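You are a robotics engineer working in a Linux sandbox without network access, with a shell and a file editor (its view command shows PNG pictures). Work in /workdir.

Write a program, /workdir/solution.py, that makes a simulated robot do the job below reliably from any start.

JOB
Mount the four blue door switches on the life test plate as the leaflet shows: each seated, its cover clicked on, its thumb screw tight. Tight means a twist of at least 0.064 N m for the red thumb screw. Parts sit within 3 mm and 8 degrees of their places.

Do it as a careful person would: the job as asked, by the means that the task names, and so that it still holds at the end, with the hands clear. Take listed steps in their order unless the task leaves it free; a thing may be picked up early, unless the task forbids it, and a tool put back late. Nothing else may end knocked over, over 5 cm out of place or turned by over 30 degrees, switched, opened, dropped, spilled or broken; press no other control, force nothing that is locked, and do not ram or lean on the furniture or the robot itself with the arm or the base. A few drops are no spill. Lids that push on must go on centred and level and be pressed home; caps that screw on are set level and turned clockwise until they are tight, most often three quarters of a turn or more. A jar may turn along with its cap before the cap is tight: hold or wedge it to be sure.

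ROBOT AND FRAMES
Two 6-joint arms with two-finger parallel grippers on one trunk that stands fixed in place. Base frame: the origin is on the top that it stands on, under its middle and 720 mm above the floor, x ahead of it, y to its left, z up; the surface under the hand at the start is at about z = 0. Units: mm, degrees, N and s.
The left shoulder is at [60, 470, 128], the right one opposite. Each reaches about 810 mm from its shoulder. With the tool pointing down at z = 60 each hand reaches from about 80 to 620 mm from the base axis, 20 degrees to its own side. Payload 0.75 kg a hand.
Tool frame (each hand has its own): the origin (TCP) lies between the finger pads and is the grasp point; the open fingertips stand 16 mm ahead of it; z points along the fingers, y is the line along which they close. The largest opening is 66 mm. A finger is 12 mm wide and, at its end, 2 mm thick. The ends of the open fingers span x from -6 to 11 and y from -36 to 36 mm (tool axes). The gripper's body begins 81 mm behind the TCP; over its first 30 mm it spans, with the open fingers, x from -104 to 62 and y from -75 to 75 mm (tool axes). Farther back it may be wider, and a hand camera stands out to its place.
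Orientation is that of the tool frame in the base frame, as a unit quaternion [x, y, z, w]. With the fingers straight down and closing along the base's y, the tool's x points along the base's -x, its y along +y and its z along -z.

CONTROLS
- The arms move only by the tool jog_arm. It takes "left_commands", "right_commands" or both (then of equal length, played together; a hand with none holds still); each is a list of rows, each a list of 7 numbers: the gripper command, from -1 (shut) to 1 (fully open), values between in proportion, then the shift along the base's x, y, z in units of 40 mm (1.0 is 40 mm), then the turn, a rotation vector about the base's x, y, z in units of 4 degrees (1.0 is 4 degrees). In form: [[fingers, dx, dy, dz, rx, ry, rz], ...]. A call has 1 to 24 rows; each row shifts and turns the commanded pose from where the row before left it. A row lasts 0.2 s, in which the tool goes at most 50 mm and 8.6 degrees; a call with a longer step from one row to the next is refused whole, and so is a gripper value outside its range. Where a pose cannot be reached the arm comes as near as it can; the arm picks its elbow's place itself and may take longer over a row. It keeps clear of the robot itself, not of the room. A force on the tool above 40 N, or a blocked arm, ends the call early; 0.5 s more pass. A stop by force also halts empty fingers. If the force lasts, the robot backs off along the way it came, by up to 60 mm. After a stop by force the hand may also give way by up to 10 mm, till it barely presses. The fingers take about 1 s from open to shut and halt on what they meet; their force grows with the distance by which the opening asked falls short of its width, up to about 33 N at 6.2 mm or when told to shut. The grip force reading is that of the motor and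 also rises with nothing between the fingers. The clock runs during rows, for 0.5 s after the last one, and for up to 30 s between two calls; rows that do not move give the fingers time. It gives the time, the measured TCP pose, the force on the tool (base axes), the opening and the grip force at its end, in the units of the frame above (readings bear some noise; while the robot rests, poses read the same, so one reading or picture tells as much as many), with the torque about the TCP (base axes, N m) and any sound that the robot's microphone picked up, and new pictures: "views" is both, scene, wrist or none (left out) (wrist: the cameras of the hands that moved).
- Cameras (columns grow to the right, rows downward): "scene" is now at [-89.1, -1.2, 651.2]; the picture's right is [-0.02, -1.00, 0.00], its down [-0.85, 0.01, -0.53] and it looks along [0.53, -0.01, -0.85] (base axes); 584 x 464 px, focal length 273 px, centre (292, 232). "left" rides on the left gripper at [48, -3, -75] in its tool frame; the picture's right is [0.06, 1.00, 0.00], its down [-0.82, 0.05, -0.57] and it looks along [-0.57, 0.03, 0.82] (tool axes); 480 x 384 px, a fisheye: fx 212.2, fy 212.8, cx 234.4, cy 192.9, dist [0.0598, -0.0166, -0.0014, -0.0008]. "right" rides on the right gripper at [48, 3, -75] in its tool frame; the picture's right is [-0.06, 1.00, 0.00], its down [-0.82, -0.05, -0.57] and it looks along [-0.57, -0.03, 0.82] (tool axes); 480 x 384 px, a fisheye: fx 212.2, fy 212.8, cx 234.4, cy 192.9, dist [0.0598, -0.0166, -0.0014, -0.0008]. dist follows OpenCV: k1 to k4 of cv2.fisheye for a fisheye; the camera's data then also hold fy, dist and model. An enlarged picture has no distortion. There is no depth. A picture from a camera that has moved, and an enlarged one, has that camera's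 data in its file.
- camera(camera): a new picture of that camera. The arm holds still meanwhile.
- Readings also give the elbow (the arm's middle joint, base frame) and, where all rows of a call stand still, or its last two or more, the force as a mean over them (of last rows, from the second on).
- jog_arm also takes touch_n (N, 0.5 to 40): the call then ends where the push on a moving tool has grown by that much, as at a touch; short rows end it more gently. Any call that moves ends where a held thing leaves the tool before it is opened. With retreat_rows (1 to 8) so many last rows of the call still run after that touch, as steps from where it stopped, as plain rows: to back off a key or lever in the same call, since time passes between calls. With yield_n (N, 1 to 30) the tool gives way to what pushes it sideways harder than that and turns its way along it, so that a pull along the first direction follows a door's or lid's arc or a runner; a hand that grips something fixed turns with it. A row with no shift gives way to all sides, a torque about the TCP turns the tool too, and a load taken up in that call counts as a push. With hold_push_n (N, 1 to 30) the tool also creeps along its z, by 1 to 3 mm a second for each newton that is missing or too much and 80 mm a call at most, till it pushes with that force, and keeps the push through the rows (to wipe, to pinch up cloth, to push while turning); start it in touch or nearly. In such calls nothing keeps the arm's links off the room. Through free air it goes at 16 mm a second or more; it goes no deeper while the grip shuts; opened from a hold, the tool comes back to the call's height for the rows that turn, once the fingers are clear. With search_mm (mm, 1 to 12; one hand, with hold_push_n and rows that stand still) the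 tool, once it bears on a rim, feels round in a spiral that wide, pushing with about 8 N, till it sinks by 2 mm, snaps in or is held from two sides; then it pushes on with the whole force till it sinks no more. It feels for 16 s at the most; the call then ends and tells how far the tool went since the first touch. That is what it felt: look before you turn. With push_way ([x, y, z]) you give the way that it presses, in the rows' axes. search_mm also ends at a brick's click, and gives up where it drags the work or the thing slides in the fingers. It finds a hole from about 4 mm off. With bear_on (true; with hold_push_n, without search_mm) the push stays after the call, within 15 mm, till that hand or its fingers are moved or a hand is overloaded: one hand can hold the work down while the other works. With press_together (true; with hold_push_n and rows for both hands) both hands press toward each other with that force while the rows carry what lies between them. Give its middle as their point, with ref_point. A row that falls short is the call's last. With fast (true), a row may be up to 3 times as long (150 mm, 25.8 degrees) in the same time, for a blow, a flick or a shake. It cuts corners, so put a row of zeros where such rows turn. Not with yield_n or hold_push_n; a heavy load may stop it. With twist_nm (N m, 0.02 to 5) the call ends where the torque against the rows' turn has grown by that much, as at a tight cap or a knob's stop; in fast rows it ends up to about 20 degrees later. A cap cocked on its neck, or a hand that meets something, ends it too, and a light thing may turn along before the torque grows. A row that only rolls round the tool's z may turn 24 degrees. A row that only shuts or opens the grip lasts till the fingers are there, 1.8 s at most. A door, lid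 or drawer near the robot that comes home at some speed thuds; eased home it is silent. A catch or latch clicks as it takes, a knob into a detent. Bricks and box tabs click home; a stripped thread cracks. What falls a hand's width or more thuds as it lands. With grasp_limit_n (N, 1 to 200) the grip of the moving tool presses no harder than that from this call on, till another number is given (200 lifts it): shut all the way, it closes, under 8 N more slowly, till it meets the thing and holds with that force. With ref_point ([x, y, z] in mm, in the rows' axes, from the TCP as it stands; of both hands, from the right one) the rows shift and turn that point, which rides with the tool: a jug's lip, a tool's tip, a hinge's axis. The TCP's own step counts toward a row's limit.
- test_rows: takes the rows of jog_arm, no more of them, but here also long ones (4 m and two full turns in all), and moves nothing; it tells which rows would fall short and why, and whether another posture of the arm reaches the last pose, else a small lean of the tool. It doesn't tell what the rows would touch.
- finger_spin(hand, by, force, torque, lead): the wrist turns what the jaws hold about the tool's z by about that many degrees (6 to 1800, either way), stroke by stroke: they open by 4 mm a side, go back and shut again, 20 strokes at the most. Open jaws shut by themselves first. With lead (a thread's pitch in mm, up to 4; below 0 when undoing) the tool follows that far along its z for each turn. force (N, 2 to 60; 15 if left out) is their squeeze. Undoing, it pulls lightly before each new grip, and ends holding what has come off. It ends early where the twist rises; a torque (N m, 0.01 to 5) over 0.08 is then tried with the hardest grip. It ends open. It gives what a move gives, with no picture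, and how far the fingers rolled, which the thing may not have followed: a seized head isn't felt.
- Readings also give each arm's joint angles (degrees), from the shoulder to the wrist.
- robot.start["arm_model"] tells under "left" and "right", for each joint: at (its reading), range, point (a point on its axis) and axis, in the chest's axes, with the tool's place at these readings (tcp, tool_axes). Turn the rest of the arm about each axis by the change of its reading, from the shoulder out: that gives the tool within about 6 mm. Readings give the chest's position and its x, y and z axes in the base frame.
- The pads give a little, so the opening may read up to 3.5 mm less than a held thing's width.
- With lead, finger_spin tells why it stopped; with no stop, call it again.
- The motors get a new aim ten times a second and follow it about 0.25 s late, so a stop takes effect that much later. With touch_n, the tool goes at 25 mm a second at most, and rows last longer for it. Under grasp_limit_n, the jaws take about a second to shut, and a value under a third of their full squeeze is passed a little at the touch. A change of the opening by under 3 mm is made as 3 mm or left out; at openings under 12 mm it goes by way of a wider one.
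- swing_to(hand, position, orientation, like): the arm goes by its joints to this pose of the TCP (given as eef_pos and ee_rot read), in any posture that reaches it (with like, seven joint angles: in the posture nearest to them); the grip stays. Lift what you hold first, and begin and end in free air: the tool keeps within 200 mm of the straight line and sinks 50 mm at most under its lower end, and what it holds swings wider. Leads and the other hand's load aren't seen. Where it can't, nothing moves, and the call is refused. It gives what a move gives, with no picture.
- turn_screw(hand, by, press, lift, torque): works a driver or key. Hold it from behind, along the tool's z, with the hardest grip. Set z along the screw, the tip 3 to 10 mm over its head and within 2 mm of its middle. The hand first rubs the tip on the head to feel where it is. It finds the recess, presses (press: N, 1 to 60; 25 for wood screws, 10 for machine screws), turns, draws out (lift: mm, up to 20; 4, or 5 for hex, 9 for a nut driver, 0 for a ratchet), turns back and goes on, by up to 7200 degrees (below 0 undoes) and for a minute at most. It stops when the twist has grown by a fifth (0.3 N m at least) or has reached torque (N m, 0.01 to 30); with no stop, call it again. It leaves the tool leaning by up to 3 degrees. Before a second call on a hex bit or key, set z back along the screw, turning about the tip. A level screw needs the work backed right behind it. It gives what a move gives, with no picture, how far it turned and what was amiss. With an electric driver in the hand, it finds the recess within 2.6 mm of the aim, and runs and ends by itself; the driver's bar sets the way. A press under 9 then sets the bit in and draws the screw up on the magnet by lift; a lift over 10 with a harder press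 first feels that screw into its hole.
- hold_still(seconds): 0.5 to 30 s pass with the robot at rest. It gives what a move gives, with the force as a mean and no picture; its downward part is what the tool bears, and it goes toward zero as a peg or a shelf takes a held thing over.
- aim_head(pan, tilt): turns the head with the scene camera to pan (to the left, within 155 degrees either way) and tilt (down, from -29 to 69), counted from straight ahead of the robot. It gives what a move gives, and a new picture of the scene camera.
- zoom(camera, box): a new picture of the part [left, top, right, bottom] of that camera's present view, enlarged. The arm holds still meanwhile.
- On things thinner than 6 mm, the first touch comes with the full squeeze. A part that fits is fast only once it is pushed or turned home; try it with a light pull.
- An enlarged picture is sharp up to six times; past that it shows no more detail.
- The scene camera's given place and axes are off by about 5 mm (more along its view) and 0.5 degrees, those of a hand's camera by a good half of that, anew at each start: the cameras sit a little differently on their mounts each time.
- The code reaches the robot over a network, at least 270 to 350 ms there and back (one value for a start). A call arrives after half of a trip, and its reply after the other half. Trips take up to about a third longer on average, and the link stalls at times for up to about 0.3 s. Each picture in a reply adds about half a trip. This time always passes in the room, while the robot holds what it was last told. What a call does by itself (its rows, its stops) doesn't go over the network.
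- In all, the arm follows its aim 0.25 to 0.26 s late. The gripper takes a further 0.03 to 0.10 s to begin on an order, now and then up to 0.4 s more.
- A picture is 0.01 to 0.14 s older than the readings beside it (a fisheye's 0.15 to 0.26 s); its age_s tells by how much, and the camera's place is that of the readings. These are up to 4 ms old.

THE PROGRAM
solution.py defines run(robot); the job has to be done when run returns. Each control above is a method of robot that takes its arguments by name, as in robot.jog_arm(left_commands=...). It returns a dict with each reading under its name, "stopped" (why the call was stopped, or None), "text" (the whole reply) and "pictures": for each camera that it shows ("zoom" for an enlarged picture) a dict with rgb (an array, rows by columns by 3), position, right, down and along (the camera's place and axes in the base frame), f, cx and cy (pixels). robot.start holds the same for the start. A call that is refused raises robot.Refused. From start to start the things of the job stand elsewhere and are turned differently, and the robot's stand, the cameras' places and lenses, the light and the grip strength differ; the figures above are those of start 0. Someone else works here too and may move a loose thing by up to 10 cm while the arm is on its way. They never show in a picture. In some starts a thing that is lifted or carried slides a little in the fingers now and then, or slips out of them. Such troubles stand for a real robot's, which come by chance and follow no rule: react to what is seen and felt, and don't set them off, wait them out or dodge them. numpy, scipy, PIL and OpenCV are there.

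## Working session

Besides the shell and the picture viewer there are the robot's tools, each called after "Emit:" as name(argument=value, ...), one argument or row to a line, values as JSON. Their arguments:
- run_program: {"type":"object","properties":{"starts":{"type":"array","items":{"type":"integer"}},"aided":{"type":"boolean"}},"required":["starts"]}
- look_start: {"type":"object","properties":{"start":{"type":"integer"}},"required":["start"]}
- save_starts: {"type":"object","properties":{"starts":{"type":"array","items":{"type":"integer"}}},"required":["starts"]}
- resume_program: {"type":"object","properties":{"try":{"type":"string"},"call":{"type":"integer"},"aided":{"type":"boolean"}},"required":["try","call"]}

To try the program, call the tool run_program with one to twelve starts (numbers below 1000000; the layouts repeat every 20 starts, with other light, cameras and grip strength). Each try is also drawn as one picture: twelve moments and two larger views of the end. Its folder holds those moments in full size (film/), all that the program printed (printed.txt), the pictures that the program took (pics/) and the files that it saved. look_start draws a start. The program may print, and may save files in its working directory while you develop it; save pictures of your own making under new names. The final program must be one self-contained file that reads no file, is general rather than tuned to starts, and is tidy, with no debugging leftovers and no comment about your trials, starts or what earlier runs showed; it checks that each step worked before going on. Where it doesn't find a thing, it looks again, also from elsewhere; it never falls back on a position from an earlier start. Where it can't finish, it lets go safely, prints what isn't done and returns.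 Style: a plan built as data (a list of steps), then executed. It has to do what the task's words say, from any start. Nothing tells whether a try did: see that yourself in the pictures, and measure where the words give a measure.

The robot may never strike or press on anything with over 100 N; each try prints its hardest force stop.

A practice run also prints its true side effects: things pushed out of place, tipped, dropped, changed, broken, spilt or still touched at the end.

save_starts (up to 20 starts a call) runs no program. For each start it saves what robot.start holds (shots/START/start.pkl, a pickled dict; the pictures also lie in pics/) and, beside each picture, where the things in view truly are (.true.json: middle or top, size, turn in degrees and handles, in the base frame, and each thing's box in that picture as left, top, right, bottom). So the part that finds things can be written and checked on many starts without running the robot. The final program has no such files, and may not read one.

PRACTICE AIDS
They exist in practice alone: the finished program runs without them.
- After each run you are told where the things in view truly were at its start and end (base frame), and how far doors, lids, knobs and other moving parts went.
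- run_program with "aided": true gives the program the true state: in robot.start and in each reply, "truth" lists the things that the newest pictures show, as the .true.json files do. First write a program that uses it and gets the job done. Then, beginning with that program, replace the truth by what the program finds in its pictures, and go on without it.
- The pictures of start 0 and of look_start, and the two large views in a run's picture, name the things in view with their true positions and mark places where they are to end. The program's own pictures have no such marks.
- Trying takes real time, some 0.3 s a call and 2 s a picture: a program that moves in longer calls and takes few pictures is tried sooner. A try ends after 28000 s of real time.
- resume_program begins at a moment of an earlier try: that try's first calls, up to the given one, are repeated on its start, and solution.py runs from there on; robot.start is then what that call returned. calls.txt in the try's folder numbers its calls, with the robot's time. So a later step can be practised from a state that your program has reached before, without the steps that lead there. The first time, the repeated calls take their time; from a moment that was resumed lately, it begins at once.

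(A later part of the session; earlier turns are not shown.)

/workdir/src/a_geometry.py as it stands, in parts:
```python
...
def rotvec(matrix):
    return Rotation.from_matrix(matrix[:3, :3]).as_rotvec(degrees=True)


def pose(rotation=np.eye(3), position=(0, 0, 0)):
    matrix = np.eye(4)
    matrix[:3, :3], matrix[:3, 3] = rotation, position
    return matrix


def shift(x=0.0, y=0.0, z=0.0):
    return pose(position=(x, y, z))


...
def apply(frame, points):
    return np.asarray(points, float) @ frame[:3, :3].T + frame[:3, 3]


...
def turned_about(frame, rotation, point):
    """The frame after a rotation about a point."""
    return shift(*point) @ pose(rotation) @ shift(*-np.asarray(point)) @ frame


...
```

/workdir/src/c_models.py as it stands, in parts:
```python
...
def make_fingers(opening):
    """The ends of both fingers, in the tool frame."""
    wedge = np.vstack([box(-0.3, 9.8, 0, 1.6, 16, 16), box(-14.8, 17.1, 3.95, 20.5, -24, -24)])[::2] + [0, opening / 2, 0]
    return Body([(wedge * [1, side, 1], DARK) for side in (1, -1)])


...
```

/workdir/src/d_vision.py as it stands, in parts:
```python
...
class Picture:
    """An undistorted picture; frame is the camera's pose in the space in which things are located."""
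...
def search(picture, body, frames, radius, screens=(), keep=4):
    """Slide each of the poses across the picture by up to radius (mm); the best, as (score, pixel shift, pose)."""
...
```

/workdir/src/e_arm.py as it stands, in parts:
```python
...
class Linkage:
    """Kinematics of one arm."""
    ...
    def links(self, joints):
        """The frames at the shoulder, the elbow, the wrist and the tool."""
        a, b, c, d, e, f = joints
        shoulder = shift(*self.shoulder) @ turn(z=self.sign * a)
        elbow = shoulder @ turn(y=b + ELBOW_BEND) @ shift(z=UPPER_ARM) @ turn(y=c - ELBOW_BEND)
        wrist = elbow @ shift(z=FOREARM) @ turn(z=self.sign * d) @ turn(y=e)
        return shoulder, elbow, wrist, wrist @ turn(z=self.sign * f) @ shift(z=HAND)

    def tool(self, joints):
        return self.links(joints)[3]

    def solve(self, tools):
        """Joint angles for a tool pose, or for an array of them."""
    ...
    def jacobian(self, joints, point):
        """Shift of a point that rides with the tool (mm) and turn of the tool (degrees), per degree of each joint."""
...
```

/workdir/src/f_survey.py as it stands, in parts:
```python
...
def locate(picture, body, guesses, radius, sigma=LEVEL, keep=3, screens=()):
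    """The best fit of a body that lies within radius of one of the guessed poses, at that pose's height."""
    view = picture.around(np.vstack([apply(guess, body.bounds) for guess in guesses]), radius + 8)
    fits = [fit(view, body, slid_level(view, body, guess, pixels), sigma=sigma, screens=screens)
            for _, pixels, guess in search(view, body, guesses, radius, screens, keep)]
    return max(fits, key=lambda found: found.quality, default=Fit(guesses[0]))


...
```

Emit:
run_program(
  starts=[1,2,4,5,7,13,15,16],
)

```text
start 1: the program crashed; ended at 119 s after 51 calls; force stops 0; side effects: none; picture: runs/013_start1/film.png
truly, at the start (base frame, mm): blue door switch middle [357.0, -12.0, 20.0], turned -142.0 degrees; blue door switch middle [444.0, 254.0, 14.0], turned -103.0 degrees; blue door switch middle [382.0, 310.0, 8.0], turned 101.0 degrees; blue door switch middle [205.0, 62.0, 8.0], turned -87.0 degrees; grey switch cover middle [367.0, 60.0, 8.0], turned -89.0 degrees; red thumb screw middle [292.0, -173.0, 10.0], turned 103.0 degrees; grey switch cover middle [214.0, -88.0, 8.0], turned -60.0 degrees; red thumb screw middle [249.0, 99.0, 10.0], turned -106.0 degrees; grey switch cover middle [369.0, 136.0, 8.0], turned -101.0 degrees; red thumb screw middle [324.0, -113.0, 10.0], turned -128.0 degrees; grey switch cover middle [345.0, -228.0, 8.0], turned 99.0 degrees; red thumb screw middle [423.0, -179.0, 10.0], turned 84.0 degrees; boot tip middle [367.0, 74.0, 18.0], slid to 0.0 (shut 0.0, open 4.0); boot tip middle [372.0, 149.0, 18.0], slid to 0.0 (shut 0.0, open 4.0); switch plunger middle [373.0, -3.0, 35.0], slid to 0.0 (shut 0.0, open 8.0); boot tip middle [347.0, -241.0, 18.0], slid to 0.0 (shut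 0.0, open 4.0)
truly, at the end (base frame, mm): blue door switch middle [357.0, -12.0, 20.0], turned -142.0 degrees; blue door switch middle [444.0, 254.0, 14.0], turned -103.0 degrees; blue door switch middle [382.0, 310.0, 8.0], turned 101.0 degrees; blue door switch middle [205.0, 62.0, 8.0], turned -87.0 degrees; grey switch cover middle [367.0, 60.0, 8.0], turned -89.0 degrees; red thumb screw middle [292.0, -173.0, 10.0], turned 103.0 degrees; grey switch cover middle [214.0, -88.0, 8.0], turned -60.0 degrees; red thumb screw middle [249.0, 99.0, 10.0], turned -106.0 degrees; grey switch cover middle [369.0, 136.0, 8.0], turned -101.0 degrees; red thumb screw middle [324.0, -113.0, 10.0], turned -128.0 degrees; grey switch cover middle [345.0, -228.0, 8.0], turned 99.0 degrees; red thumb screw middle [423.0, -179.0, 10.0], turned 84.0 degrees; switch plunger middle [373.0, -3.0, 35.0], slid to 0.0 (shut 0.0, open 8.0); boot tip middle [367.0, 74.0, 18.0], slid to 0.0 (shut 0.0, open 4.0); screw holder middle [418.0, 50.0, 8.0], turned -90.0 degrees; switch plunger middle [204.0, 65.0, 32.0], slid to 0.0 (shut 0.0, open 8.0)
truly, parts that move: boot tip slides from 0 (shut) to 4 (open) mm: 0 at the start, 0 to 0 on the way, 0 at the end; switch plunger slides from 0 (shut) to 8 (open) mm: 0 at the start, 0 to 0 on the way, 0 at the end
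plate [303.61  55.76  -1.87] [ 0.23 -0.82 -0.19] 0.8
Traceback (most recent call last):
  File "solution.py", line 5, in run
    try: go(robot,out)
         ~~^^^^^^^^^^^
  File "solution.py", line 30, in go
    A.move(U,V,T)
    ~~~~~~^^^^^^^
  File "/workdir/src/e_arm.py", line 117, in move
    self.play(aims[1:])
    ~~~~~~~~~^^^^^^^^^^
  File "/workdir/src/e_arm.py", line 107, in play
    raise Trouble(f"the {self.side} arm was held up ({self.reply['stopped'] or 'out of reach'})")
core.Trouble: the right arm was held up (out of reach)

start 2: the program ran to its end; ended at 129 s after 54 calls; force stops 0; side effects: none; picture: runs/013_start2/film.png
truly, at the start (base frame, mm): blue door switch middle [412.0, 161.0, 8.0], turned -18.0 degrees; blue door switch middle [150.0, 214.0, 14.0], turned -38.0 degrees; blue door switch middle [329.0, 375.0, 8.0], turned -138.0 degrees; blue door switch middle [280.0, 208.0, 11.0], turned 74.0 degrees; grey switch cover middle [146.0, -42.0, 8.0], turned -11.0 degrees; red thumb screw middle [376.0, -29.0, 10.0], turned 104.0 degrees; grey switch cover middle [243.0, -158.0, 8.0], turned 90.0 degrees; red thumb screw middle [242.0, 93.0, 10.0], turned -23.0 degrees; grey switch cover middle [157.0, 85.0, 8.0], turned 8.0 degrees; red thumb screw middle [436.0, -68.0, 10.0], turned -12.0 degrees; grey switch cover middle [347.0, -138.0, 8.0], turned -17.0 degrees; red thumb screw middle [153.0, -175.0, 10.0], turned 54.0 degrees; boot tip middle [334.0, -134.0, 18.0], slid to 0.0 (shut 0.0, open 4.0); switch plunger middle [277.0, 200.0, 34.0], slid to 0.0 (shut 0.0, open 8.0); switch plunger middle [409.0, 162.0, 32.0], slid to 0.0 (shut 0.0, open 8.0); boot tip middle [243.0, -172.0, 18.0], slid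 to 0.0 (shut 0.0, open 4.0)
truly, at the end (base frame, mm): blue door switch middle [412.0, 161.0, 8.0], turned -18.0 degrees; blue door switch middle [150.0, 214.0, 14.0], turned -38.0 degrees; blue door switch middle [329.0, 375.0, 8.0], turned -138.0 degrees; blue door switch middle [280.0, 208.0, 11.0], turned 74.0 degrees; grey switch cover middle [146.0, -42.0, 8.0], turned -11.0 degrees; red thumb screw middle [376.0, -29.0, 10.0], turned 104.0 degrees; grey switch cover middle [243.0, -158.0, 8.0], turned 90.0 degrees; red thumb screw middle [242.0, 93.0, 10.0], turned -23.0 degrees; grey switch cover middle [157.0, 85.0, 8.0], turned 8.0 degrees; red thumb screw middle [436.0, -68.0, 10.0], turned -12.0 degrees; grey switch cover middle [347.0, -138.0, 8.0], turned -17.0 degrees; red thumb screw middle [153.0, -175.0, 10.0], turned 54.0 degrees; brown switch housing middle [290.0, -568.0, 18.0], turned -78.0 degrees; steel switch plate middle [314.0, -305.0, 21.0], turned -180.0 degrees; black rubber boot middle [388.0, -570.0, 11.0], turned -90.0 degrees; coil spring middle [373.0, -319.0, 23.0], turned -90.0 degrees
truly, parts that move: boot tip slides from 0 (shut) to 4 (open) mm: 0 at the start, 0 to 0 on the way, 0 at the end; switch plunger slides from 0 (shut) to 8 (open) mm: 0 at the start, 0 to 0 on the way, 0 at the end
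plate [296.46  54.1    8.74] [-0.07 -0.27  0.1 ] 0.71

start 4: the program ran to its end; ended at 133 s after 56 calls; force stops 0; side effects: none; picture: runs/013_start4/film.png
truly, at the start (base frame, mm): blue door switch middle [340.0, 165.0, 8.0], turned 170.0 degrees; blue door switch middle [101.0, 179.0, 14.0], turned -166.0 degrees; blue door switch middle [203.0, 169.0, 10.0], turned -138.0 degrees; blue door switch middle [352.0, 276.0, 8.0], turned -59.0 degrees; grey switch cover middle [76.0, -24.0, 8.0], turned -100.0 degrees; red thumb screw middle [7.0, 214.0, 10.0], turned -100.0 degrees; grey switch cover middle [131.0, -155.0, 8.0], turned -131.0 degrees; red thumb screw middle [263.0, 314.0, 10.0], turned 164.0 degrees; grey switch cover middle [253.0, -112.0, 8.0], turned -113.0 degrees; red thumb screw middle [356.0, 29.0, 10.0], turned 103.0 degrees; grey switch cover middle [319.0, -158.0, 8.0], turned -49.0 degrees; red thumb screw middle [268.0, 4.0, 10.0], turned -109.0 degrees; leaflet middle [493.0, 139.0, 133.0], turned -87.0 degrees; switch plunger middle [342.0, 164.0, 32.0], slid to 0.0 (shut 0.0, open 8.0); switch plunger middle [362.0, 298.0, 10.0], slid to 0.0 (shut 0.0, open 8.0); boot tip middle [258.0, -99.0, 18.0], slid to 0.0 (shut 0.0, open 4.0)
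truly, at the end (base frame, mm): blue door switch middle [340.0, 165.0, 8.0], turned 170.0 degrees; blue door switch middle [101.0, 179.0, 14.0], turned -166.0 degrees; blue door switch middle [203.0, 169.0, 10.0], turned -138.0 degrees; blue door switch middle [352.0, 276.0, 8.0], turned -59.0 degrees; grey switch cover middle [76.0, -24.0, 8.0], turned -100.0 degrees; red thumb screw middle [7.0, 214.0, 10.0], turned -100.0 degrees; grey switch cover middle [131.0, -155.0, 8.0], turned -131.0 degrees; red thumb screw middle [263.0, 314.0, 10.0], turned 164.0 degrees; grey switch cover middle [253.0, -112.0, 8.0], turned -113.0 degrees; red thumb screw middle [356.0, 29.0, 10.0], turned 103.0 degrees; grey switch cover middle [319.0, -158.0, 8.0], turned -49.0 degrees; red thumb screw middle [268.0, 4.0, 10.0], turned -109.0 degrees; brown switch housing middle [190.0, -568.0, 18.0], turned -78.0 degrees; black rubber boot middle [288.0, -570.0, 11.0], turned -90.0 degrees; coil spring middle [273.0, -319.0, 23.0], turned -90.0 degrees; steel switch plate middle [214.0, -305.0, 21.0], turned -180.0 degrees
truly, parts that move: switch plunger slides from 0 (shut) to 8 (open) mm: 0 at the start, 0 to 0 on the way, 0 at the end; boot tip slides from 0 (shut) to 4 (open) mm: 0 at the start, 0 to 0 on the way, 0 at the end
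plate [201.28  48.48   5.26] [ 0.07 -0.56  0.  ] 0.75

start 5: the program ran to its end; ended at 122 s after 51 calls; force stops 0; side effects: none; picture: runs/013_start5/film.png
truly, at the start (base frame, mm): blue door switch middle [299.0, 405.0, 8.0], turned 83.0 degrees; blue door switch middle [44.0, 110.0, 14.0], turned -106.0 degrees; blue door switch middle [288.0, 179.0, 8.0], turned 101.0 degrees; blue door switch middle [367.0, 174.0, 8.0], turned -49.0 degrees; grey switch cover middle [82.0, -6.0, 8.0], turned -97.0 degrees; red thumb screw middle [187.0, 329.0, 10.0], turned -176.0 degrees; grey switch cover middle [250.0, -116.0, 8.0], turned -28.0 degrees; red thumb screw middle [98.0, -149.0, 10.0], turned -10.0 degrees; grey switch cover middle [352.0, -135.0, 8.0], turned -21.0 degrees; red thumb screw middle [284.0, 11.0, 10.0], turned 42.0 degrees; grey switch cover middle [345.0, -195.0, 8.0], turned -165.0 degrees; red thumb screw middle [147.0, -30.0, 10.0], turned -120.0 degrees; screw holder middle [318.0, 50.0, 8.0], turned -90.0 degrees; switch plunger middle [299.0, 402.0, 32.0], slid to 0.0 (shut 0.0, open 8.0); boot tip middle [238.0, -110.0, 18.0], slid to 0.0 (shut 0.0, open 4.0); boot tip middle [339.0, -131.0, 18.0], slid to 0.0 (shut 0.0, open 4.0)
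truly, at the end (base frame, mm): blue door switch middle [299.0, 405.0, 8.0], turned 83.0 degrees; blue door switch middle [44.0, 110.0, 14.0], turned -106.0 degrees; blue door switch middle [288.0, 179.0, 8.0], turned 101.0 degrees; blue door switch middle [367.0, 174.0, 8.0], turned -49.0 degrees; grey switch cover middle [82.0, -6.0, 8.0], turned -97.0 degrees; red thumb screw middle [187.0, 329.0, 10.0], turned -176.0 degrees; grey switch cover middle [250.0, -116.0, 8.0], turned -28.0 degrees; red thumb screw middle [98.0, -149.0, 10.0], turned -10.0 degrees; grey switch cover middle [352.0, -135.0, 8.0], turned -21.0 degrees; red thumb screw middle [284.0, 11.0, 10.0], turned 42.0 degrees; grey switch cover middle [345.0, -195.0, 8.0], turned -165.0 degrees; red thumb screw middle [147.0, -30.0, 10.0], turned -120.0 degrees; brown switch housing middle [190.0, -568.0, 18.0], turned -78.0 degrees; black rubber boot middle [288.0, -570.0, 11.0], turned -90.0 degrees; coil spring middle [273.0, -319.0, 23.0], turned -90.0 degrees; steel switch plate middle [214.0, -305.0, 21.0], turned -180.0 degrees
truly, parts that move: switch plunger slides from 0 (shut) to 8 (open) mm: 0 at the start, 0 to 0 on the way, 0 at the end; boot tip slides from 0 (shut) to 4 (open) mm: 0 at the start, 0 to 0 on the way, 0 at the end
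plate [200.16  34.43   3.46] [-0.25 -0.52 -0.61] 0.8

start 7: the program crashed; ended at 77 s after 38 calls; force stops 0; side effects: none; picture: runs/013_start7/film.png
truly, at the start (base frame, mm): blue door switch middle [169.0, 131.0, 8.0], turned 72.0 degrees; blue door switch middle [110.0, 106.0, 14.0], turned 76.0 degrees; blue door switch middle [359.0, 252.0, 11.0], turned -169.0 degrees; blue door switch middle [155.0, 255.0, 8.0], turned -45.0 degrees; grey switch cover middle [342.0, -129.0, 8.0], turned -175.0 degrees; red thumb screw middle [345.0, 14.0, 10.0], turned -111.0 degrees; grey switch cover middle [451.0, -169.0, 8.0], turned 52.0 degrees; red thumb screw middle [256.0, 192.0, 13.0], turned -163.0 degrees; grey switch cover middle [236.0, 41.0, 8.0], turned 89.0 degrees; red thumb screw middle [431.0, -74.0, 10.0], turned -32.0 degrees; grey switch cover middle [263.0, -61.0, 8.0], turned -124.0 degrees; red thumb screw middle [361.0, -28.0, 10.0], turned 163.0 degrees; boot tip middle [271.0, -49.0, 18.0], slid to 0.0 (shut 0.0, open 4.0); boot tip middle [356.0, -128.0, 18.0], slid to 0.0 (shut 0.0, open 4.0); switch plunger middle [366.0, 253.0, 34.0], slid to 0.0 (shut 0.0, open 8.0); boot tip middle [235.0, 27.0, 18.0], slid to 0.0 (shut 0.0, open 4.0)
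truly, at the end (base frame, mm): blue door switch middle [169.0, 131.0, 8.0], turned 72.0 degrees; blue door switch middle [110.0, 106.0, 14.0], turned 76.0 degrees; blue door switch middle [359.0, 252.0, 11.0], turned -169.0 degrees; blue door switch middle [155.0, 255.0, 8.0], turned -45.0 degrees; grey switch cover middle [342.0, -129.0, 8.0], turned -175.0 degrees; red thumb screw middle [345.0, 14.0, 10.0], turned -111.0 degrees; grey switch cover middle [451.0, -169.0, 8.0], turned 52.0 degrees; red thumb screw middle [256.0, 192.0, 13.0], turned -163.0 degrees; grey switch cover middle [236.0, 41.0, 8.0], turned 89.0 degrees; red thumb screw middle [431.0, -74.0, 10.0], turned -32.0 degrees; grey switch cover middle [263.0, -61.0, 8.0], turned -124.0 degrees; red thumb screw middle [361.0, -28.0, 10.0], turned 163.0 degrees; boot tip middle [235.0, 27.0, 18.0], slid to 0.0 (shut 0.0, open 4.0); switch plunger middle [168.0, 128.0, 32.0], slid to 0.0 (shut 0.0, open 8.0); boot tip middle [271.0, -49.0, 18.0], slid to 0.0 (shut 0.0, open 4.0); screw holder middle [418.0, 150.0, 8.0], turned -90.0 degrees
truly, parts that move: boot tip slides from 0 (shut) to 4 (open) mm: 0 at the start, 0 to 0 on the way, 0 at the end; switch plunger slides from 0 (shut) to 8 (open) mm: 0 at the start, 0 to 0 on the way, 0 at the end
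plate [302.61 146.73   0.78] [-0.19 -0.26 -0.16] 0.78
Traceback (most recent call last):
  File "solution.py", line 5, in run
    try: go(robot,out)
         ~~^^^^^^^^^^^
  File "solution.py", line 30, in go
    A.move(U,V,T)
    ~~~~~~^^^^^^^
  File "/workdir/src/e_arm.py", line 117, in move
    self.play(aims[1:])
    ~~~~~~~~~^^^^^^^^^^
  File "/workdir/src/e_arm.py", line 107, in play
    raise Trouble(f"the {self.side} arm was held up ({self.reply['stopped'] or 'out of reach'})")
core.Trouble: the right arm was held up (out of reach)

start 13: the program ran to its end; ended at 117 s after 51 calls; force stops 0; side effects: none; picture: runs/013_start13/film.png
truly, at the start (base frame, mm): blue door switch middle [294.0, 414.0, 8.0], turned 137.0 degrees; blue door switch middle [134.0, 46.0, 14.0], turned -39.0 degrees; blue door switch middle [216.0, 198.0, 8.0], turned 36.0 degrees; blue door switch middle [330.0, 336.0, 8.0], turned -174.0 degrees; grey switch cover middle [94.0, -180.0, 8.0], turned 0.0 degrees; red thumb screw middle [424.0, 90.0, 10.0], turned 128.0 degrees; grey switch cover middle [529.0, -202.0, 8.0], turned -72.0 degrees; red thumb screw middle [442.0, 343.0, 10.0], turned -172.0 degrees; grey switch cover middle [222.0, -165.0, 8.0], turned 95.0 degrees; red thumb screw middle [137.0, 120.0, 10.0], turned -6.0 degrees; grey switch cover middle [425.0, -89.0, 8.0], turned -78.0 degrees; red thumb screw middle [103.0, 162.0, 10.0], turned -5.0 degrees; screw holder middle [368.0, 50.0, 8.0], turned -90.0 degrees; switch plunger middle [124.0, 55.0, 34.0], slid to 0.0 (shut 0.0, open 8.0); boot tip middle [422.0, -76.0, 18.0], slid to 0.0 (shut 0.0, open 4.0); switch plunger middle [332.0, 336.0, 32.0], slid to 0.0 (shut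 0.0, open 8.0)
truly, at the end (base frame, mm): blue door switch middle [294.0, 414.0, 8.0], turned 137.0 degrees; blue door switch middle [134.0, 46.0, 14.0], turned -39.0 degrees; blue door switch middle [216.0, 198.0, 8.0], turned 36.0 degrees; blue door switch middle [330.0, 336.0, 8.0], turned -174.0 degrees; grey switch cover middle [94.0, -180.0, 8.0], turned 0.0 degrees; red thumb screw middle [424.0, 90.0, 10.0], turned 128.0 degrees; grey switch cover middle [529.0, -202.0, 8.0], turned -72.0 degrees; red thumb screw middle [442.0, 343.0, 10.0], turned -172.0 degrees; grey switch cover middle [222.0, -165.0, 8.0], turned 95.0 degrees; red thumb screw middle [137.0, 120.0, 10.0], turned -6.0 degrees; grey switch cover middle [425.0, -89.0, 8.0], turned -78.0 degrees; red thumb screw middle [103.0, 162.0, 10.0], turned -5.0 degrees; brown switch housing middle [240.0, -568.0, 18.0], turned -78.0 degrees; black rubber boot middle [338.0, -570.0, 11.0], turned -90.0 degrees; coil spring middle [323.0, -319.0, 23.0], turned -90.0 degrees; steel switch plate middle [264.0, -305.0, 21.0], turned -180.0 degrees
truly, parts that move: switch plunger slides from 0 (shut) to 8 (open) mm: 0 at the start, 0 to 0 on the way, 0 at the end; boot tip slides from 0 (shut) to 4 (open) mm: 0 at the start, 0 to 0 on the way, 0 at the end
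plate [250.74  54.34  -9.93] [-0.19 -0.25  0.38] 0.79

start 15: the program ran to its end; ended at 124 s after 54 calls; force stops 0; side effects: none; picture: runs/013_start15/film.png
truly, at the start (base frame, mm): blue door switch middle [245.0, 20.0, 8.0], turned -56.0 degrees; blue door switch middle [198.0, 300.0, 14.0], turned 55.0 degrees; blue door switch middle [342.0, 400.0, 8.0], turned 133.0 degrees; blue door switch middle [429.0, -68.0, 8.0], turned -14.0 degrees; grey switch cover middle [149.0, 96.0, 8.0], turned -81.0 degrees; red thumb screw middle [392.0, 334.0, 10.0], turned 18.0 degrees; grey switch cover middle [331.0, -135.0, 8.0], turned 71.0 degrees; red thumb screw middle [436.0, -204.0, 10.0], turned -78.0 degrees; grey switch cover middle [106.0, -53.0, 8.0], turned -45.0 degrees; red thumb screw middle [428.0, -128.0, 10.0], turned 84.0 degrees; grey switch cover middle [195.0, -264.0, 8.0], turned 149.0 degrees; red thumb screw middle [213.0, -32.0, 10.0], turned -174.0 degrees; screw holder middle [418.0, 50.0, 8.0], turned -90.0 degrees; switch carrier middle [343.0, 250.0, 8.0], turned -90.0 degrees; boot tip middle [326.0, -148.0, 18.0], slid to 0.0 (shut 0.0, open 4.0); switch plunger middle [221.0, 20.0, 10.0], slid to 0.0 (shut 0.0, open 8.0)
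truly, at the end (base frame, mm): blue door switch middle [245.0, 20.0, 8.0], turned -56.0 degrees; blue door switch middle [198.0, 300.0, 14.0], turned 55.0 degrees; blue door switch middle [342.0, 400.0, 8.0], turned 133.0 degrees; blue door switch middle [429.0, -68.0, 8.0], turned -14.0 degrees; grey switch cover middle [149.0, 96.0, 8.0], turned -81.0 degrees; red thumb screw middle [392.0, 334.0, 10.0], turned 18.0 degrees; grey switch cover middle [331.0, -135.0, 8.0], turned 71.0 degrees; red thumb screw middle [436.0, -204.0, 10.0], turned -78.0 degrees; grey switch cover middle [106.0, -53.0, 8.0], turned -45.0 degrees; red thumb screw middle [428.0, -128.0, 10.0], turned 84.0 degrees; grey switch cover middle [195.0, -264.0, 8.0], turned 149.0 degrees; red thumb screw middle [213.0, -32.0, 10.0], turned -174.0 degrees; switch plunger middle [344.0, 398.0, 32.0], slid to 0.0 (shut 0.0, open 8.0); brown switch housing middle [290.0, -568.0, 18.0], turned -78.0 degrees; steel switch plate middle [314.0, -305.0, 21.0], turned -180.0 degrees; black rubber boot middle [388.0, -570.0, 11.0], turned -90.0 degrees
truly, parts that move: boot tip slides from 0 (shut) to 4 (open) mm: 0 at the start, 0 to 0 on the way, 0 at the end; switch plunger slides from 0 (shut) to 8 (open) mm: 0 at the start, 0 to 0 on the way, 0 at the end
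plate [299.6   53.54   9.32] [-0.23 -0.67  0.34] 0.77

start 16: the program ran to its end; ended at 118 s after 52 calls; force stops 0; side effects: none; picture: runs/013_start16/film.png
truly, at the start (base frame, mm): blue door switch middle [393.0, 226.0, 8.0], turned -14.0 degrees; blue door switch middle [181.0, 239.0, 14.0], turned 83.0 degrees; blue door switch middle [387.0, 374.0, 8.0], turned 119.0 degrees; blue door switch middle [233.0, 402.0, 8.0], turned 39.0 degrees; grey switch cover middle [130.0, 159.0, 8.0], turned -174.0 degrees; red thumb screw middle [87.0, 315.0, 10.0], turned -113.0 degrees; grey switch cover middle [135.0, 68.0, 8.0], turned -21.0 degrees; red thumb screw middle [280.0, 235.0, 10.0], turned 113.0 degrees; grey switch cover middle [106.0, -4.0, 8.0], turned 150.0 degrees; red thumb screw middle [321.0, 139.0, 10.0], turned 69.0 degrees; grey switch cover middle [184.0, -21.0, 8.0], turned 162.0 degrees; red thumb screw middle [240.0, -89.0, 10.0], turned 37.0 degrees; leaflet middle [537.0, -420.0, 133.0], turned -90.0 degrees; black rubber boot middle [338.0, -520.0, 11.0], turned -90.0 degrees; brown switch housing middle [240.0, -518.0, 18.0], turned -78.0 degrees; coil spring middle [323.0, -269.0, 23.0], turned -90.0 degrees
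truly, at the end (base frame, mm): blue door switch middle [393.0, 226.0, 8.0], turned -14.0 degrees; blue door switch middle [181.0, 239.0, 14.0], turned 83.0 degrees; blue door switch middle [387.0, 374.0, 8.0], turned 119.0 degrees; blue door switch middle [233.0, 402.0, 8.0], turned 39.0 degrees; grey switch cover middle [130.0, 159.0, 8.0], turned -174.0 degrees; red thumb screw middle [87.0, 315.0, 10.0], turned -113.0 degrees; grey switch cover middle [135.0, 68.0, 8.0], turned -21.0 degrees; red thumb screw middle [280.0, 235.0, 10.0], turned 113.0 degrees; grey switch cover middle [106.0, -4.0, 8.0], turned 150.0 degrees; red thumb screw middle [321.0, 139.0, 10.0], turned 69.0 degrees; grey switch cover middle [184.0, -21.0, 8.0], turned 162.0 degrees; red thumb screw middle [240.0, -89.0, 10.0], turned 37.0 degrees; brown switch housing middle [240.0, -518.0, 18.0], turned -78.0 degrees; black rubber boot middle [338.0, -520.0, 11.0], turned -90.0 degrees; switch carrier middle [293.0, 300.0, 8.0], turned -90.0 degrees; coil spring middle [323.0, -269.0, 23.0], turned -90.0 degrees
truly, parts that move: switch plunger slides from 0 (shut) to 8 (open) mm: 0 at the start, 0 to 0 on the way, 0 at the end; boot tip slides from 0 (shut) to 4 (open) mm: 0 at the start, 0 to 0 on the way, 0 at the end
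plate [249.51  97.28  -3.17] [-0.45 -0.32 -0.07] 0.78
```

```bash
cd /workdir; cat > dev/cal1.py <<'E'
import sys,glob; sys.path.insert(0,'/workdir/dev')
from core import *
TRUE={0:(301,50),1:(301,50),2:(301,50),4:(201,50),5:(201,50),7:(301,150),13:(251,50),15:(301,50),16:(251,100)}
res={}
for n in TRUE:
    o=pickle.load(open(f'/workdir/runs/{"012" if n==0 else "013"}_start{n}/log.pkl','rb'))
    mk=lambda d,M=None: Picture.of(d,M) if isinstance(d,dict) else Picture(*d[:3],d[3] if M is None else M)
    if n in (1,7): print([l for l in o['log'][-1]['r']['text'].split('\n') if 'reach' in l],o['log'][-1]['r']['right_joint angles'])
    mounts={}
    for side,op,read,M,d in o['fingers']:
        P=mk(d,M); b=make_fingers(op); c=search(P,b,[np.eye(4)],8,keep=1)[0]
        mid=apply(inv(M),[5,0,16]); G=shift(*(M[:3,:3]@np.r_[c[1]/P.f*mid[2],0]))
        f=fit(P,b,G,spread=3,sigma=(6,6,6,.3,.3,.3)); f=fit(P,b,f.frame,spread=1,sigma=(6,6,6,.3,.3,.3),prior=np.eye(4))
        mounts[side]=inv(f.frame)@M; print(n,side,'fingers',f.frame[:3,3],rotvec(f.frame),round(f.quality,2))
    F0=shift(*TRUE[n]); V=[]
    for side,read,M,d in o['views']:
        T=Linkage(side).tool(read); P=mk(d,T@mounts[side]); scr=[(make_fingers(66),T)]
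        piv=T[:3,3]; fr=[turned_about(shift(z=z)@F0,rot([0,0,a]),piv) for a in (-6,-3,0,3,6) for z in (-10,0,10)]
        t=time.time(); f=locate(P,PLATE,fr,22,sigma=(20,20,20,8,8,8),keep=3,screens=scr); f=fit(P,PLATE,f.frame,spread=1.5,screens=scr)
        X=inv(T)@f.frame; true=F0@inv(X); dq=Linkage(side).solve(true)-read
        V.append((side,read,X,f.quality,f.information,f.frame))
        if n in (0,5): print(side,'%.2f %4.0f %.1fs'%(f.quality,f.seen,time.time()-t),read.round(),dq,true[:3,3]-T[:3,3],rotvec(true@inv(T)))
    res[n]=(V,o['plate'],F0)
pickle.dump(res,open('/workdir/dev/cal1.pkl','wb'))
E
OMP_NUM_THREADS=1 python3 dev/cal1.py
```

```text
0 left fingers [-2.97 -1.06  1.99] [ 0.05 -0.28 -0.05] 0.75
0 right fingers [-2.67 -2.05  1.71] [ 0.04 -0.26  0.02] 0.71
left 0.74 2115 2.2s [61. 13. 98. -7. 59. 77.] [ 0.19 -0.62  0.78  0.28 -2.04  1.35] [-0.89 -4.06  1.72] [-2.05 -0.43  1.  ]
left 0.74 1890 1.8s [ 59.  22.  85.   3.  65. -74.] [-0.01 -0.46  0.58  1.13 -1.68  0.84] [-1.2  -4.42  1.83] [-1.92  0.25  1.25]
left 0.73 2480 2.1s [ 49.  30.  69.  13.  89. -31.] [-0.11 -0.36  0.66  1.07 -1.97  0.95] [ 0.77 -5.02 -0.19] [-1.63 -0.24  1.64]
left 0.75 2191 2.0s [ 66.  30.  68. -13.  90.  83.] [ 0.08 -0.57  0.77  0.44 -2.07  1.15] [-0.37 -4.63 -0.18] [-2.05 -0.51  0.63]
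left 0.76 2076 2.1s [ 64.  41.  50.  -6. 100. -75.] [ 0.02 -0.3   0.38  1.04 -1.67  1.14] [-1.29 -5.58 -0.46] [-1.89  0.01  0.95]
left 0.72 1664 1.7s [  58.   17.   92.   -3.   69. -107.] [ 0.09 -0.45  0.58  0.99 -1.54  0.95] [-2.02 -4.29  0.6 ] [-1.77  0.07  1.11]
left 0.75 1862 2.0s [ 65.  40.  57. -13.  98. 166.] [ 0.15 -0.54  0.82  0.54 -1.73  1.18] [-1.43 -3.96 -0.86] [-1.64 -0.44  0.64]
right 0.79 1574 1.7s [ 75.  38.  61. -26.  88. -54.] [-1.18 -0.47  0.27  3.77 -0.33  2.29] [-2.09 -1.73 -2.61] [ 2.34  2.98 -3.72]
right 0.77 2078 1.8s [  65.   25.   77.   -7.   68. -116.] [-1.31 -0.37  0.27  3.87  0.09  1.93] [-1.74 -1.44  0.63] [ 1.95  3.63 -4.01]
right 0.77 1799 2.1s [ 54.  29.  70.  12.  76. 154.] [-1.32 -0.7   0.9   3.2  -0.29  2.09] [ 0.36 -1.79  3.94] [ 1.68  2.94 -3.9 ]
right 0.78 2092 1.6s [ 62.  20.  87.   1.  52. 155.] [-1.4  -0.47  0.38  3.54  0.07  1.99] [ 1.75 -2.77  2.26] [ 1.92  3.63 -4.26]
right 0.70 2437 2.4s [ 49.  28.  78.  22.  70. -74.] [-1.12 -0.45  0.43  3.61 -0.29  2.11] [0.55 2.05 6.19] [ 2.04  3.07 -4.14]
right 0.78 1782 1.6s [  66.   31.   68.   -9.   74. -149.] [-1.26 -0.41  0.27  3.61  0.24  2.08] [-1.54 -2.22  0.63] [ 1.76  3.4  -3.89]
right 0.78 1562 1.8s [ 73.  40.  59. -23.  85.  62.] [-1.38 -0.7   0.66  3.36 -0.83  2.18] [ 1.08 -2.15 -1.32] [ 2.53  2.65 -3.58]
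['right hand out of reach, approached as far as the arm can: row 5 (row 5: the arm is stretched; short by 3.0 mm and 4.0 degrees)'] [56.2, 58.3, 0.0, 12.2, 12.7, 117.3, -135.0]
1 left fingers [-4.16 -1.    0.81] [ 0.11 -0.29  0.07] 0.68
1 right fingers [-1.57 -0.82 -2.42] [ 0.1  -0.34 -0.12] 0.73
2 left fingers [-1.22  1.26 -1.11] [ 0.16 -0.23  0.06] 0.76
2 right fingers [-3.33  1.18 -2.57] [-0.03 -0.28 -0.14] 0.74
4 left fingers [-1.6   1.   -1.21] [ 0.05 -0.2  -0.02] 0.74
4 right fingers [-5.18 -3.38  0.79] [-0.11 -0.07 -0.16] 0.68
5 left fingers [-0.58  1.9  -2.39] [ 0.01 -0.33  0.03] 0.73
5 right fingers [ 1.1  -0.34 -3.72] [ 0.13 -0.15 -0.11] 0.75
left 0.78 2026 2.1s [ 75.   9. 103. -10.  60.  93.] [-2.32 -0.41 -0.18  3.09  1.61 -2.86] [5.86 7.92 1.91] [0.66 2.67 0.91]
left 0.74 1955 2.0s [ 71.  16.  93.   1.  62. -61.] [-2.35 -0.32 -0.21  3.94  1.96 -3.2 ] [4.12 6.8  3.28] [0.09 3.52 0.35]
left 0.78 2411 2.2s [ 60.  21.  84.  14.  82. -22.] [-2.23  0.31 -0.88  3.25  2.49 -2.59] [3.97 4.46 5.82] [-0.91  3.66 -0.13]
left 0.77 2206 2.0s [ 74.  36.  60.  -5.  97. -63.] [-2.07 -0.34 -0.35  3.23  1.97 -2.44] [4.08 7.28 5.28] [0.25 4.02 0.11]
left 0.80 1748 1.7s [ 70.  12.  99.  -4.  68. -94.] [-2.37 -0.37 -0.16  3.56  1.87 -3.13] [2.72 7.5  2.83] [0.22 3.59 0.58]
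left 0.79 2221 2.1s [ 63.  40.  53.  11. 103.  68.] [-2.02  0.5  -1.45  2.8   2.71 -2.25] [6.13 6.05 6.69] [-0.57  3.65 -0.53]
left 0.79 1768 1.7s [ 71.  51.  31.   3. 113. -30.] [-2.07 -0.07 -0.73  3.36  2.08 -2.12] [5.98 7.34 6.4 ] [-0.28  3.99 -0.64]
right 0.73 2241 1.8s [ 60.  15.  96.  22.  66. -67.] [ 0.16  0.39  0.02 -0.39 -0.7  -1.24] [ 1.18  1.43 -3.37] [ 0.28 -0.83  1.21]
right 0.79 1736 1.8s [59. 34. 65. 24. 88. 80.] [ 0.25  0.58 -0.57 -0.87 -0.25 -0.8 ] [ 1.82  1.75 -3.64] [ 0.06 -0.96  1.01]
right 0.65 1632 1.8s [  64.   31.   68.   13.   90. -144.] [ 0.23  0.68 -0.67 -0.75  0.16 -1.01] [ 1.36  1.34 -3.  ] [-0.21 -0.54  1.36]
right 0.79 1233 1.6s [ 72.  26.  74.  -2.  85. 116.] [ 0.3   0.64 -0.58 -1.07 -0.01 -0.93] [ 1.95  2.03 -2.27] [-0.38 -0.89  1.43]
right 0.69 1525 1.7s [  71.   51.   36.    2.  113. -150.] [ 0.31  0.89 -1.15 -0.92  0.32 -1.01] [ 0.82  1.72 -2.84] [-0.21 -0.52  1.22]
right 0.77 1805 1.7s [ 67.  19.  92.  14.  55. 134.] [ 0.35  0.51 -0.51 -1.3  -0.02 -0.48] [ 1.36  1.49 -2.18] [-0.41 -1.28  1.26]
right 0.82 2188 1.8s [ 54.  13. 103.  36.  59.  76.] [ 0.35  0.23 -0.11 -1.19 -0.77 -0.53] [ 1.8   0.66 -2.9 ] [-0.17 -1.56  0.91]
['right hand out of reach, approached as far as the arm can: row 2 (row 2: the arm is stretched; short by 5.0 mm and 1.0 degrees)'] [70.3, 56.2, 0.0, 15.6, -9.0, 100.4, -114.7]
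7 left fingers [-3.92 -1.64 -2.2 ] [-0.01 -0.2   0.02] 0.71
7 right fingers [-6.43  1.87  2.62] [ 0.13 -0.33 -0.33] 0.7
13 left fingers [-5.06 -1.34 -2.26] [ 0.02 -0.38  0.07] 0.74
13 right fingers [-2.67  2.05  5.32] [-0.07 -0.28 -0.09] 0.76
15 left fingers [ 2.26  1.01 -0.86] [-0.06 -0.26  0.14] 0.72
15 right fingers [-5.1  -0.92 -2.34] [-0.08 -0.25 -0.12] 0.71
16 left fingers [-0.22  2.   -0.59] [ 0.06 -0.25  0.04] 0.78
16 right fingers [ 0.17  0.37 -0.3 ] [ 0.07 -0.37 -0.21] 0.71
```

```bash
cd /workdir; cat > dev/cal2.py <<'E'
import sys,glob; sys.path.insert(0,'/workdir/dev')
from core import *
from scipy.optimize import least_squares
res=pickle.load(open('/workdir/dev/cal1.pkl','rb'))
def grav(L,q):
    s,e,w,t=L.links(q); pts=[(0.6,(s[:3,3]+e[:3,3])/2,2),(0.7,(e[:3,3]+w[:3,3])/2,4),(0.65,apply(t,[-12,0,-115]),6)]
    tau=np.zeros(6)
    for m,p,n in pts: tau[:n]+=(-9.81*m*L.jacobian(q,p)[2]*57.3/1000)[:n]
    return tau
def resid(L,V,x,F,flex):
    out=[]
    for side,read,X,ql,I,fr in V:
        q=read+x[:6]+flex*grav(L,read); T=L.tool(q)@shift(*x[6:9])@pose(rot(x[9:12])); G=T@X
        c=apply(inv(F),T[:3,3]+T[:3,2]*60)
        out.append(np.r_[apply(G,c)-apply(F,c),rotvec(G@inv(F))])
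    return np.array(out)
W=np.array([1,1,1,3,3,3.])/.4
for name,ms,fl in (('offsets',0.01,0),('offsets+mount',1,0),('+flex',1,1)):
    allr=[]; print(name)
    for n,(V,Fs,F0) in res.items():
        for side in ('left','right'):
            v=[a for a in V if a[0]==side]
            if len(v)<5: continue
            L=Linkage(side)
            def f(x): return np.r_[(resid(L,v,x,F0,x[12:18]*fl)*W).ravel(),x[:6]/2.5,x[6:9]/.7/ms,x[9:12]/.3/ms,x[12:18]/[1,.2,.3,3,1,3]]
            x=least_squares(f,np.zeros(18)).x; r=resid(L,v,x,F0,x[12:18]*fl); allr.append(r)
            if ms==1: print(n,side[0],x[:6],x[6:9],x[9:12],x[13:18] if fl else '','rms',np.sqrt((r[:,:3]**2).sum(1).mean()).round(2))
    print('rms',np.sqrt((np.vstack(allr)**2).mean(0)))
E
OMP_NUM_THREADS=1 python3 dev/cal2.py
```

```text
offsets
rms [1.22 1.14 0.72 0.24 0.31 0.14]
offsets+mount
0 l [ 0.08 -0.47  0.74  0.69 -1.93  1.1 ] [-0.74  0.   -0.54] [ 0.18 -0.3  -0.02]  rms 0.49
0 r [-1.22 -0.49  0.44  3.39 -0.29  2.2 ] [-1.41  0.44 -0.06] [-0.11 -0.33  0.03]  rms 0.62
1 l [ 0.21  1.82 -1.92 -3.02  2.11 -0.64] [-1.92 -0.79 -2.02] [ 0.02 -0.33  0.01]  rms 1.62
1 r [ 1.56  0.97 -0.92 -3.72 -0.44  2.58] [-0.91 -0.1   0.44] [-0.03 -0.27  0.04]  rms 0.48
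2 l [-0.14  0.48 -0.67 -0.5   0.39 -0.98] [-1.2   0.43 -1.55] [ 0.1  -0.32  0.01]  rms 1.08
2 r [-1.11  0.74 -0.88  1.45  2.16  0.63] [-1.51  0.68 -0.4 ] [ 0.04 -0.36  0.01]  rms 0.62
4 l [ 1.64  1.9  -1.8  -4.68  0.58 -0.22] [-1.15  0.74 -1.13] [ 0.16 -0.23  0.  ]  rms 1.32
4 r [-1.41  0.56 -0.58  2.2   1.83 -0.9 ] [-1.46  0.46  0.09] [ 0.2  -0.26 -0.01]  rms 0.57
5 l [-2.09 -0.14 -0.38  3.04  2.01 -2.45] [-0.68 -0.46 -0.57] [ 0.07 -0.22  0.04]  rms 0.84
5 r [ 0.24  0.45 -0.22 -0.77 -0.43 -0.95] [-0.23  0.21 -0.37] [-0.1  -0.3  -0.01]  rms 0.45
7 l [ 0.09  0.79 -0.59 -1.99  0.92 -2.9 ] [-1.19 -0.1  -0.43] [ 0.2  -0.33  0.04]  rms 1.09
13 l [-1.79  0.29 -0.64  3.33  1.8  -0.65] [-0.92 -0.35 -0.65] [ 0.08 -0.21  0.01]  rms 0.67
13 r [ 1.17  0.22 -0.15 -2.39 -1.54  1.45] [-1.05  0.4  -0.22] [ 0.04 -0.38  0.02]  rms 0.71
15 l [-0.11  2.05 -2.14 -3.71  3.35 -0.5 ] [-1.47  0.09 -2.97] [ 0.24 -0.11  0.01]  rms 2.03
15 r [-0.02  0.74 -1.19 -1.27  1.62  0.54] [-1.29  0.23  0.3 ] [-0.   -0.28  0.01]  rms 1.04
16 l [-0.77  0.67 -0.64  0.    1.22  0.96] [-1.07 -0.01 -0.58] [ 0.07 -0.22 -0.01]  rms 0.81
16 r [-0.69  0.82 -0.98 -0.05  2.01 -3.85] [-0.72  1.5  -0.95] [ 0.11 -0.04 -0.06]  rms 0.58
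rms [0.5  0.53 0.66 0.17 0.22 0.1 ]
+flex
0 l [ 0.08 -0.71  0.67  0.68 -1.9   1.11] [-0.79 -0.01 -0.36] [ 0.19 -0.31 -0.02] [0.04 0.02 0.2  0.13 0.01] rms 0.42
0 r [-1.23 -0.05  0.62  3.39 -0.22  2.18] [-1.52  0.43  0.4 ] [-0.09 -0.35  0.03] [-0.08 -0.08  0.52 -0.19 -0.64] rms 0.57
1 l [ 0.19  3.03 -1.27 -2.96  2.13 -0.68] [-1.63 -0.67 -2.31] [-0.   -0.23  0.01] [-0.19 -0.25 -1.22  0.32  2.39] rms 0.82
1 r [ 1.56  1.03 -0.94 -3.71 -0.46  2.58] [-0.85 -0.09  0.37] [-0.03 -0.25  0.04] [-0.01  0.01 -0.18  0.62  1.42] rms 0.42
2 l [-0.15  0.99 -1.86 -0.46  0.47 -1.01] [-1.12  0.51 -1.44] [ 0.07 -0.29  0.01] [-0.08  0.39 -0.65  0.49  0.14] rms 0.72
2 r [-1.11  1.09 -0.62  1.45  2.17  0.63] [-1.4   0.76 -0.69] [ 0.03 -0.31  0.01] [-0.05 -0.1  -0.44  0.42  0.32] rms 0.46
4 l [ 1.65  2.65 -1.52 -4.76  0.48 -0.17] [-0.88  0.74 -1.79] [ 0.15 -0.19  0.  ] [-0.12 -0.09 -1.62 -0.14  0.76] rms 0.67
4 r [-1.41  0.66 -0.15  2.2   1.82 -0.9 ] [-1.47  0.46  0.05] [ 0.21 -0.26 -0.01] [-0.02 -0.15  0.05  0.02 -0.01] rms 0.55
5 l [-2.09 -0.13 -1.16  3.05  1.93 -2.46] [-0.7  -0.48 -0.88] [ 0.07 -0.23  0.04] [-0.    0.3  -0.07 -0.58  0.33] rms 0.82
5 r [ 0.25  0.6  -0.68 -0.82 -0.51 -0.96] [-0.14  0.19 -0.7 ] [-0.09 -0.27 -0.01] [-0.02  0.18 -0.45 -0.4   0.02] rms 0.38
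7 l [ 0.08  1.45 -0.69 -1.98  0.8  -2.9 ] [-0.89 -0.13 -0.99] [ 0.22 -0.25  0.04] [-0.12  0.05 -1.29 -0.16  0.82] rms 0.45
13 l [-1.79  0.15 -1.08  3.34  1.78 -0.65] [-0.86 -0.32 -0.67] [ 0.07 -0.2   0.01] [ 0.02  0.16 -0.28  0.13 -0.26] rms 0.67
13 r [ 1.16 -0.18  0.86 -2.33 -1.55  1.4 ] [-0.91  0.44 -0.37] [ 0.   -0.36  0.02] [ 0.07 -0.34  0.04 -0.48 -0.35] rms 0.52
15 l [-0.13  3.47 -2.39 -3.62  3.39 -0.54] [-1.01  0.3  -3.31] [0.18 0.03 0.01] [-0.23  0.05 -1.97  0.48  1.62] rms 0.95
15 r [-0.02  1.4  -0.76 -1.26  1.65  0.54] [-1.12  0.36 -0.08] [-0.01 -0.21  0.01] [-0.09 -0.17 -0.62  0.76  0.65] rms 0.68
16 l [-0.77  1.08 -0.69 -0.    1.2   0.97] [-0.99 -0.01 -0.69] [ 0.09 -0.22 -0.01] [-0.08  0.01 -0.25  0.07  0.18] rms 0.51
16 r [-0.69  0.82 -0.51 -0.03  2.05 -3.85] [-0.79  1.51 -0.55] [ 0.1  -0.05 -0.06] [-0.   -0.18  0.37  0.57  0.69] rms 0.59
rms [0.34 0.35 0.38 0.2  0.2  0.1 ]
```

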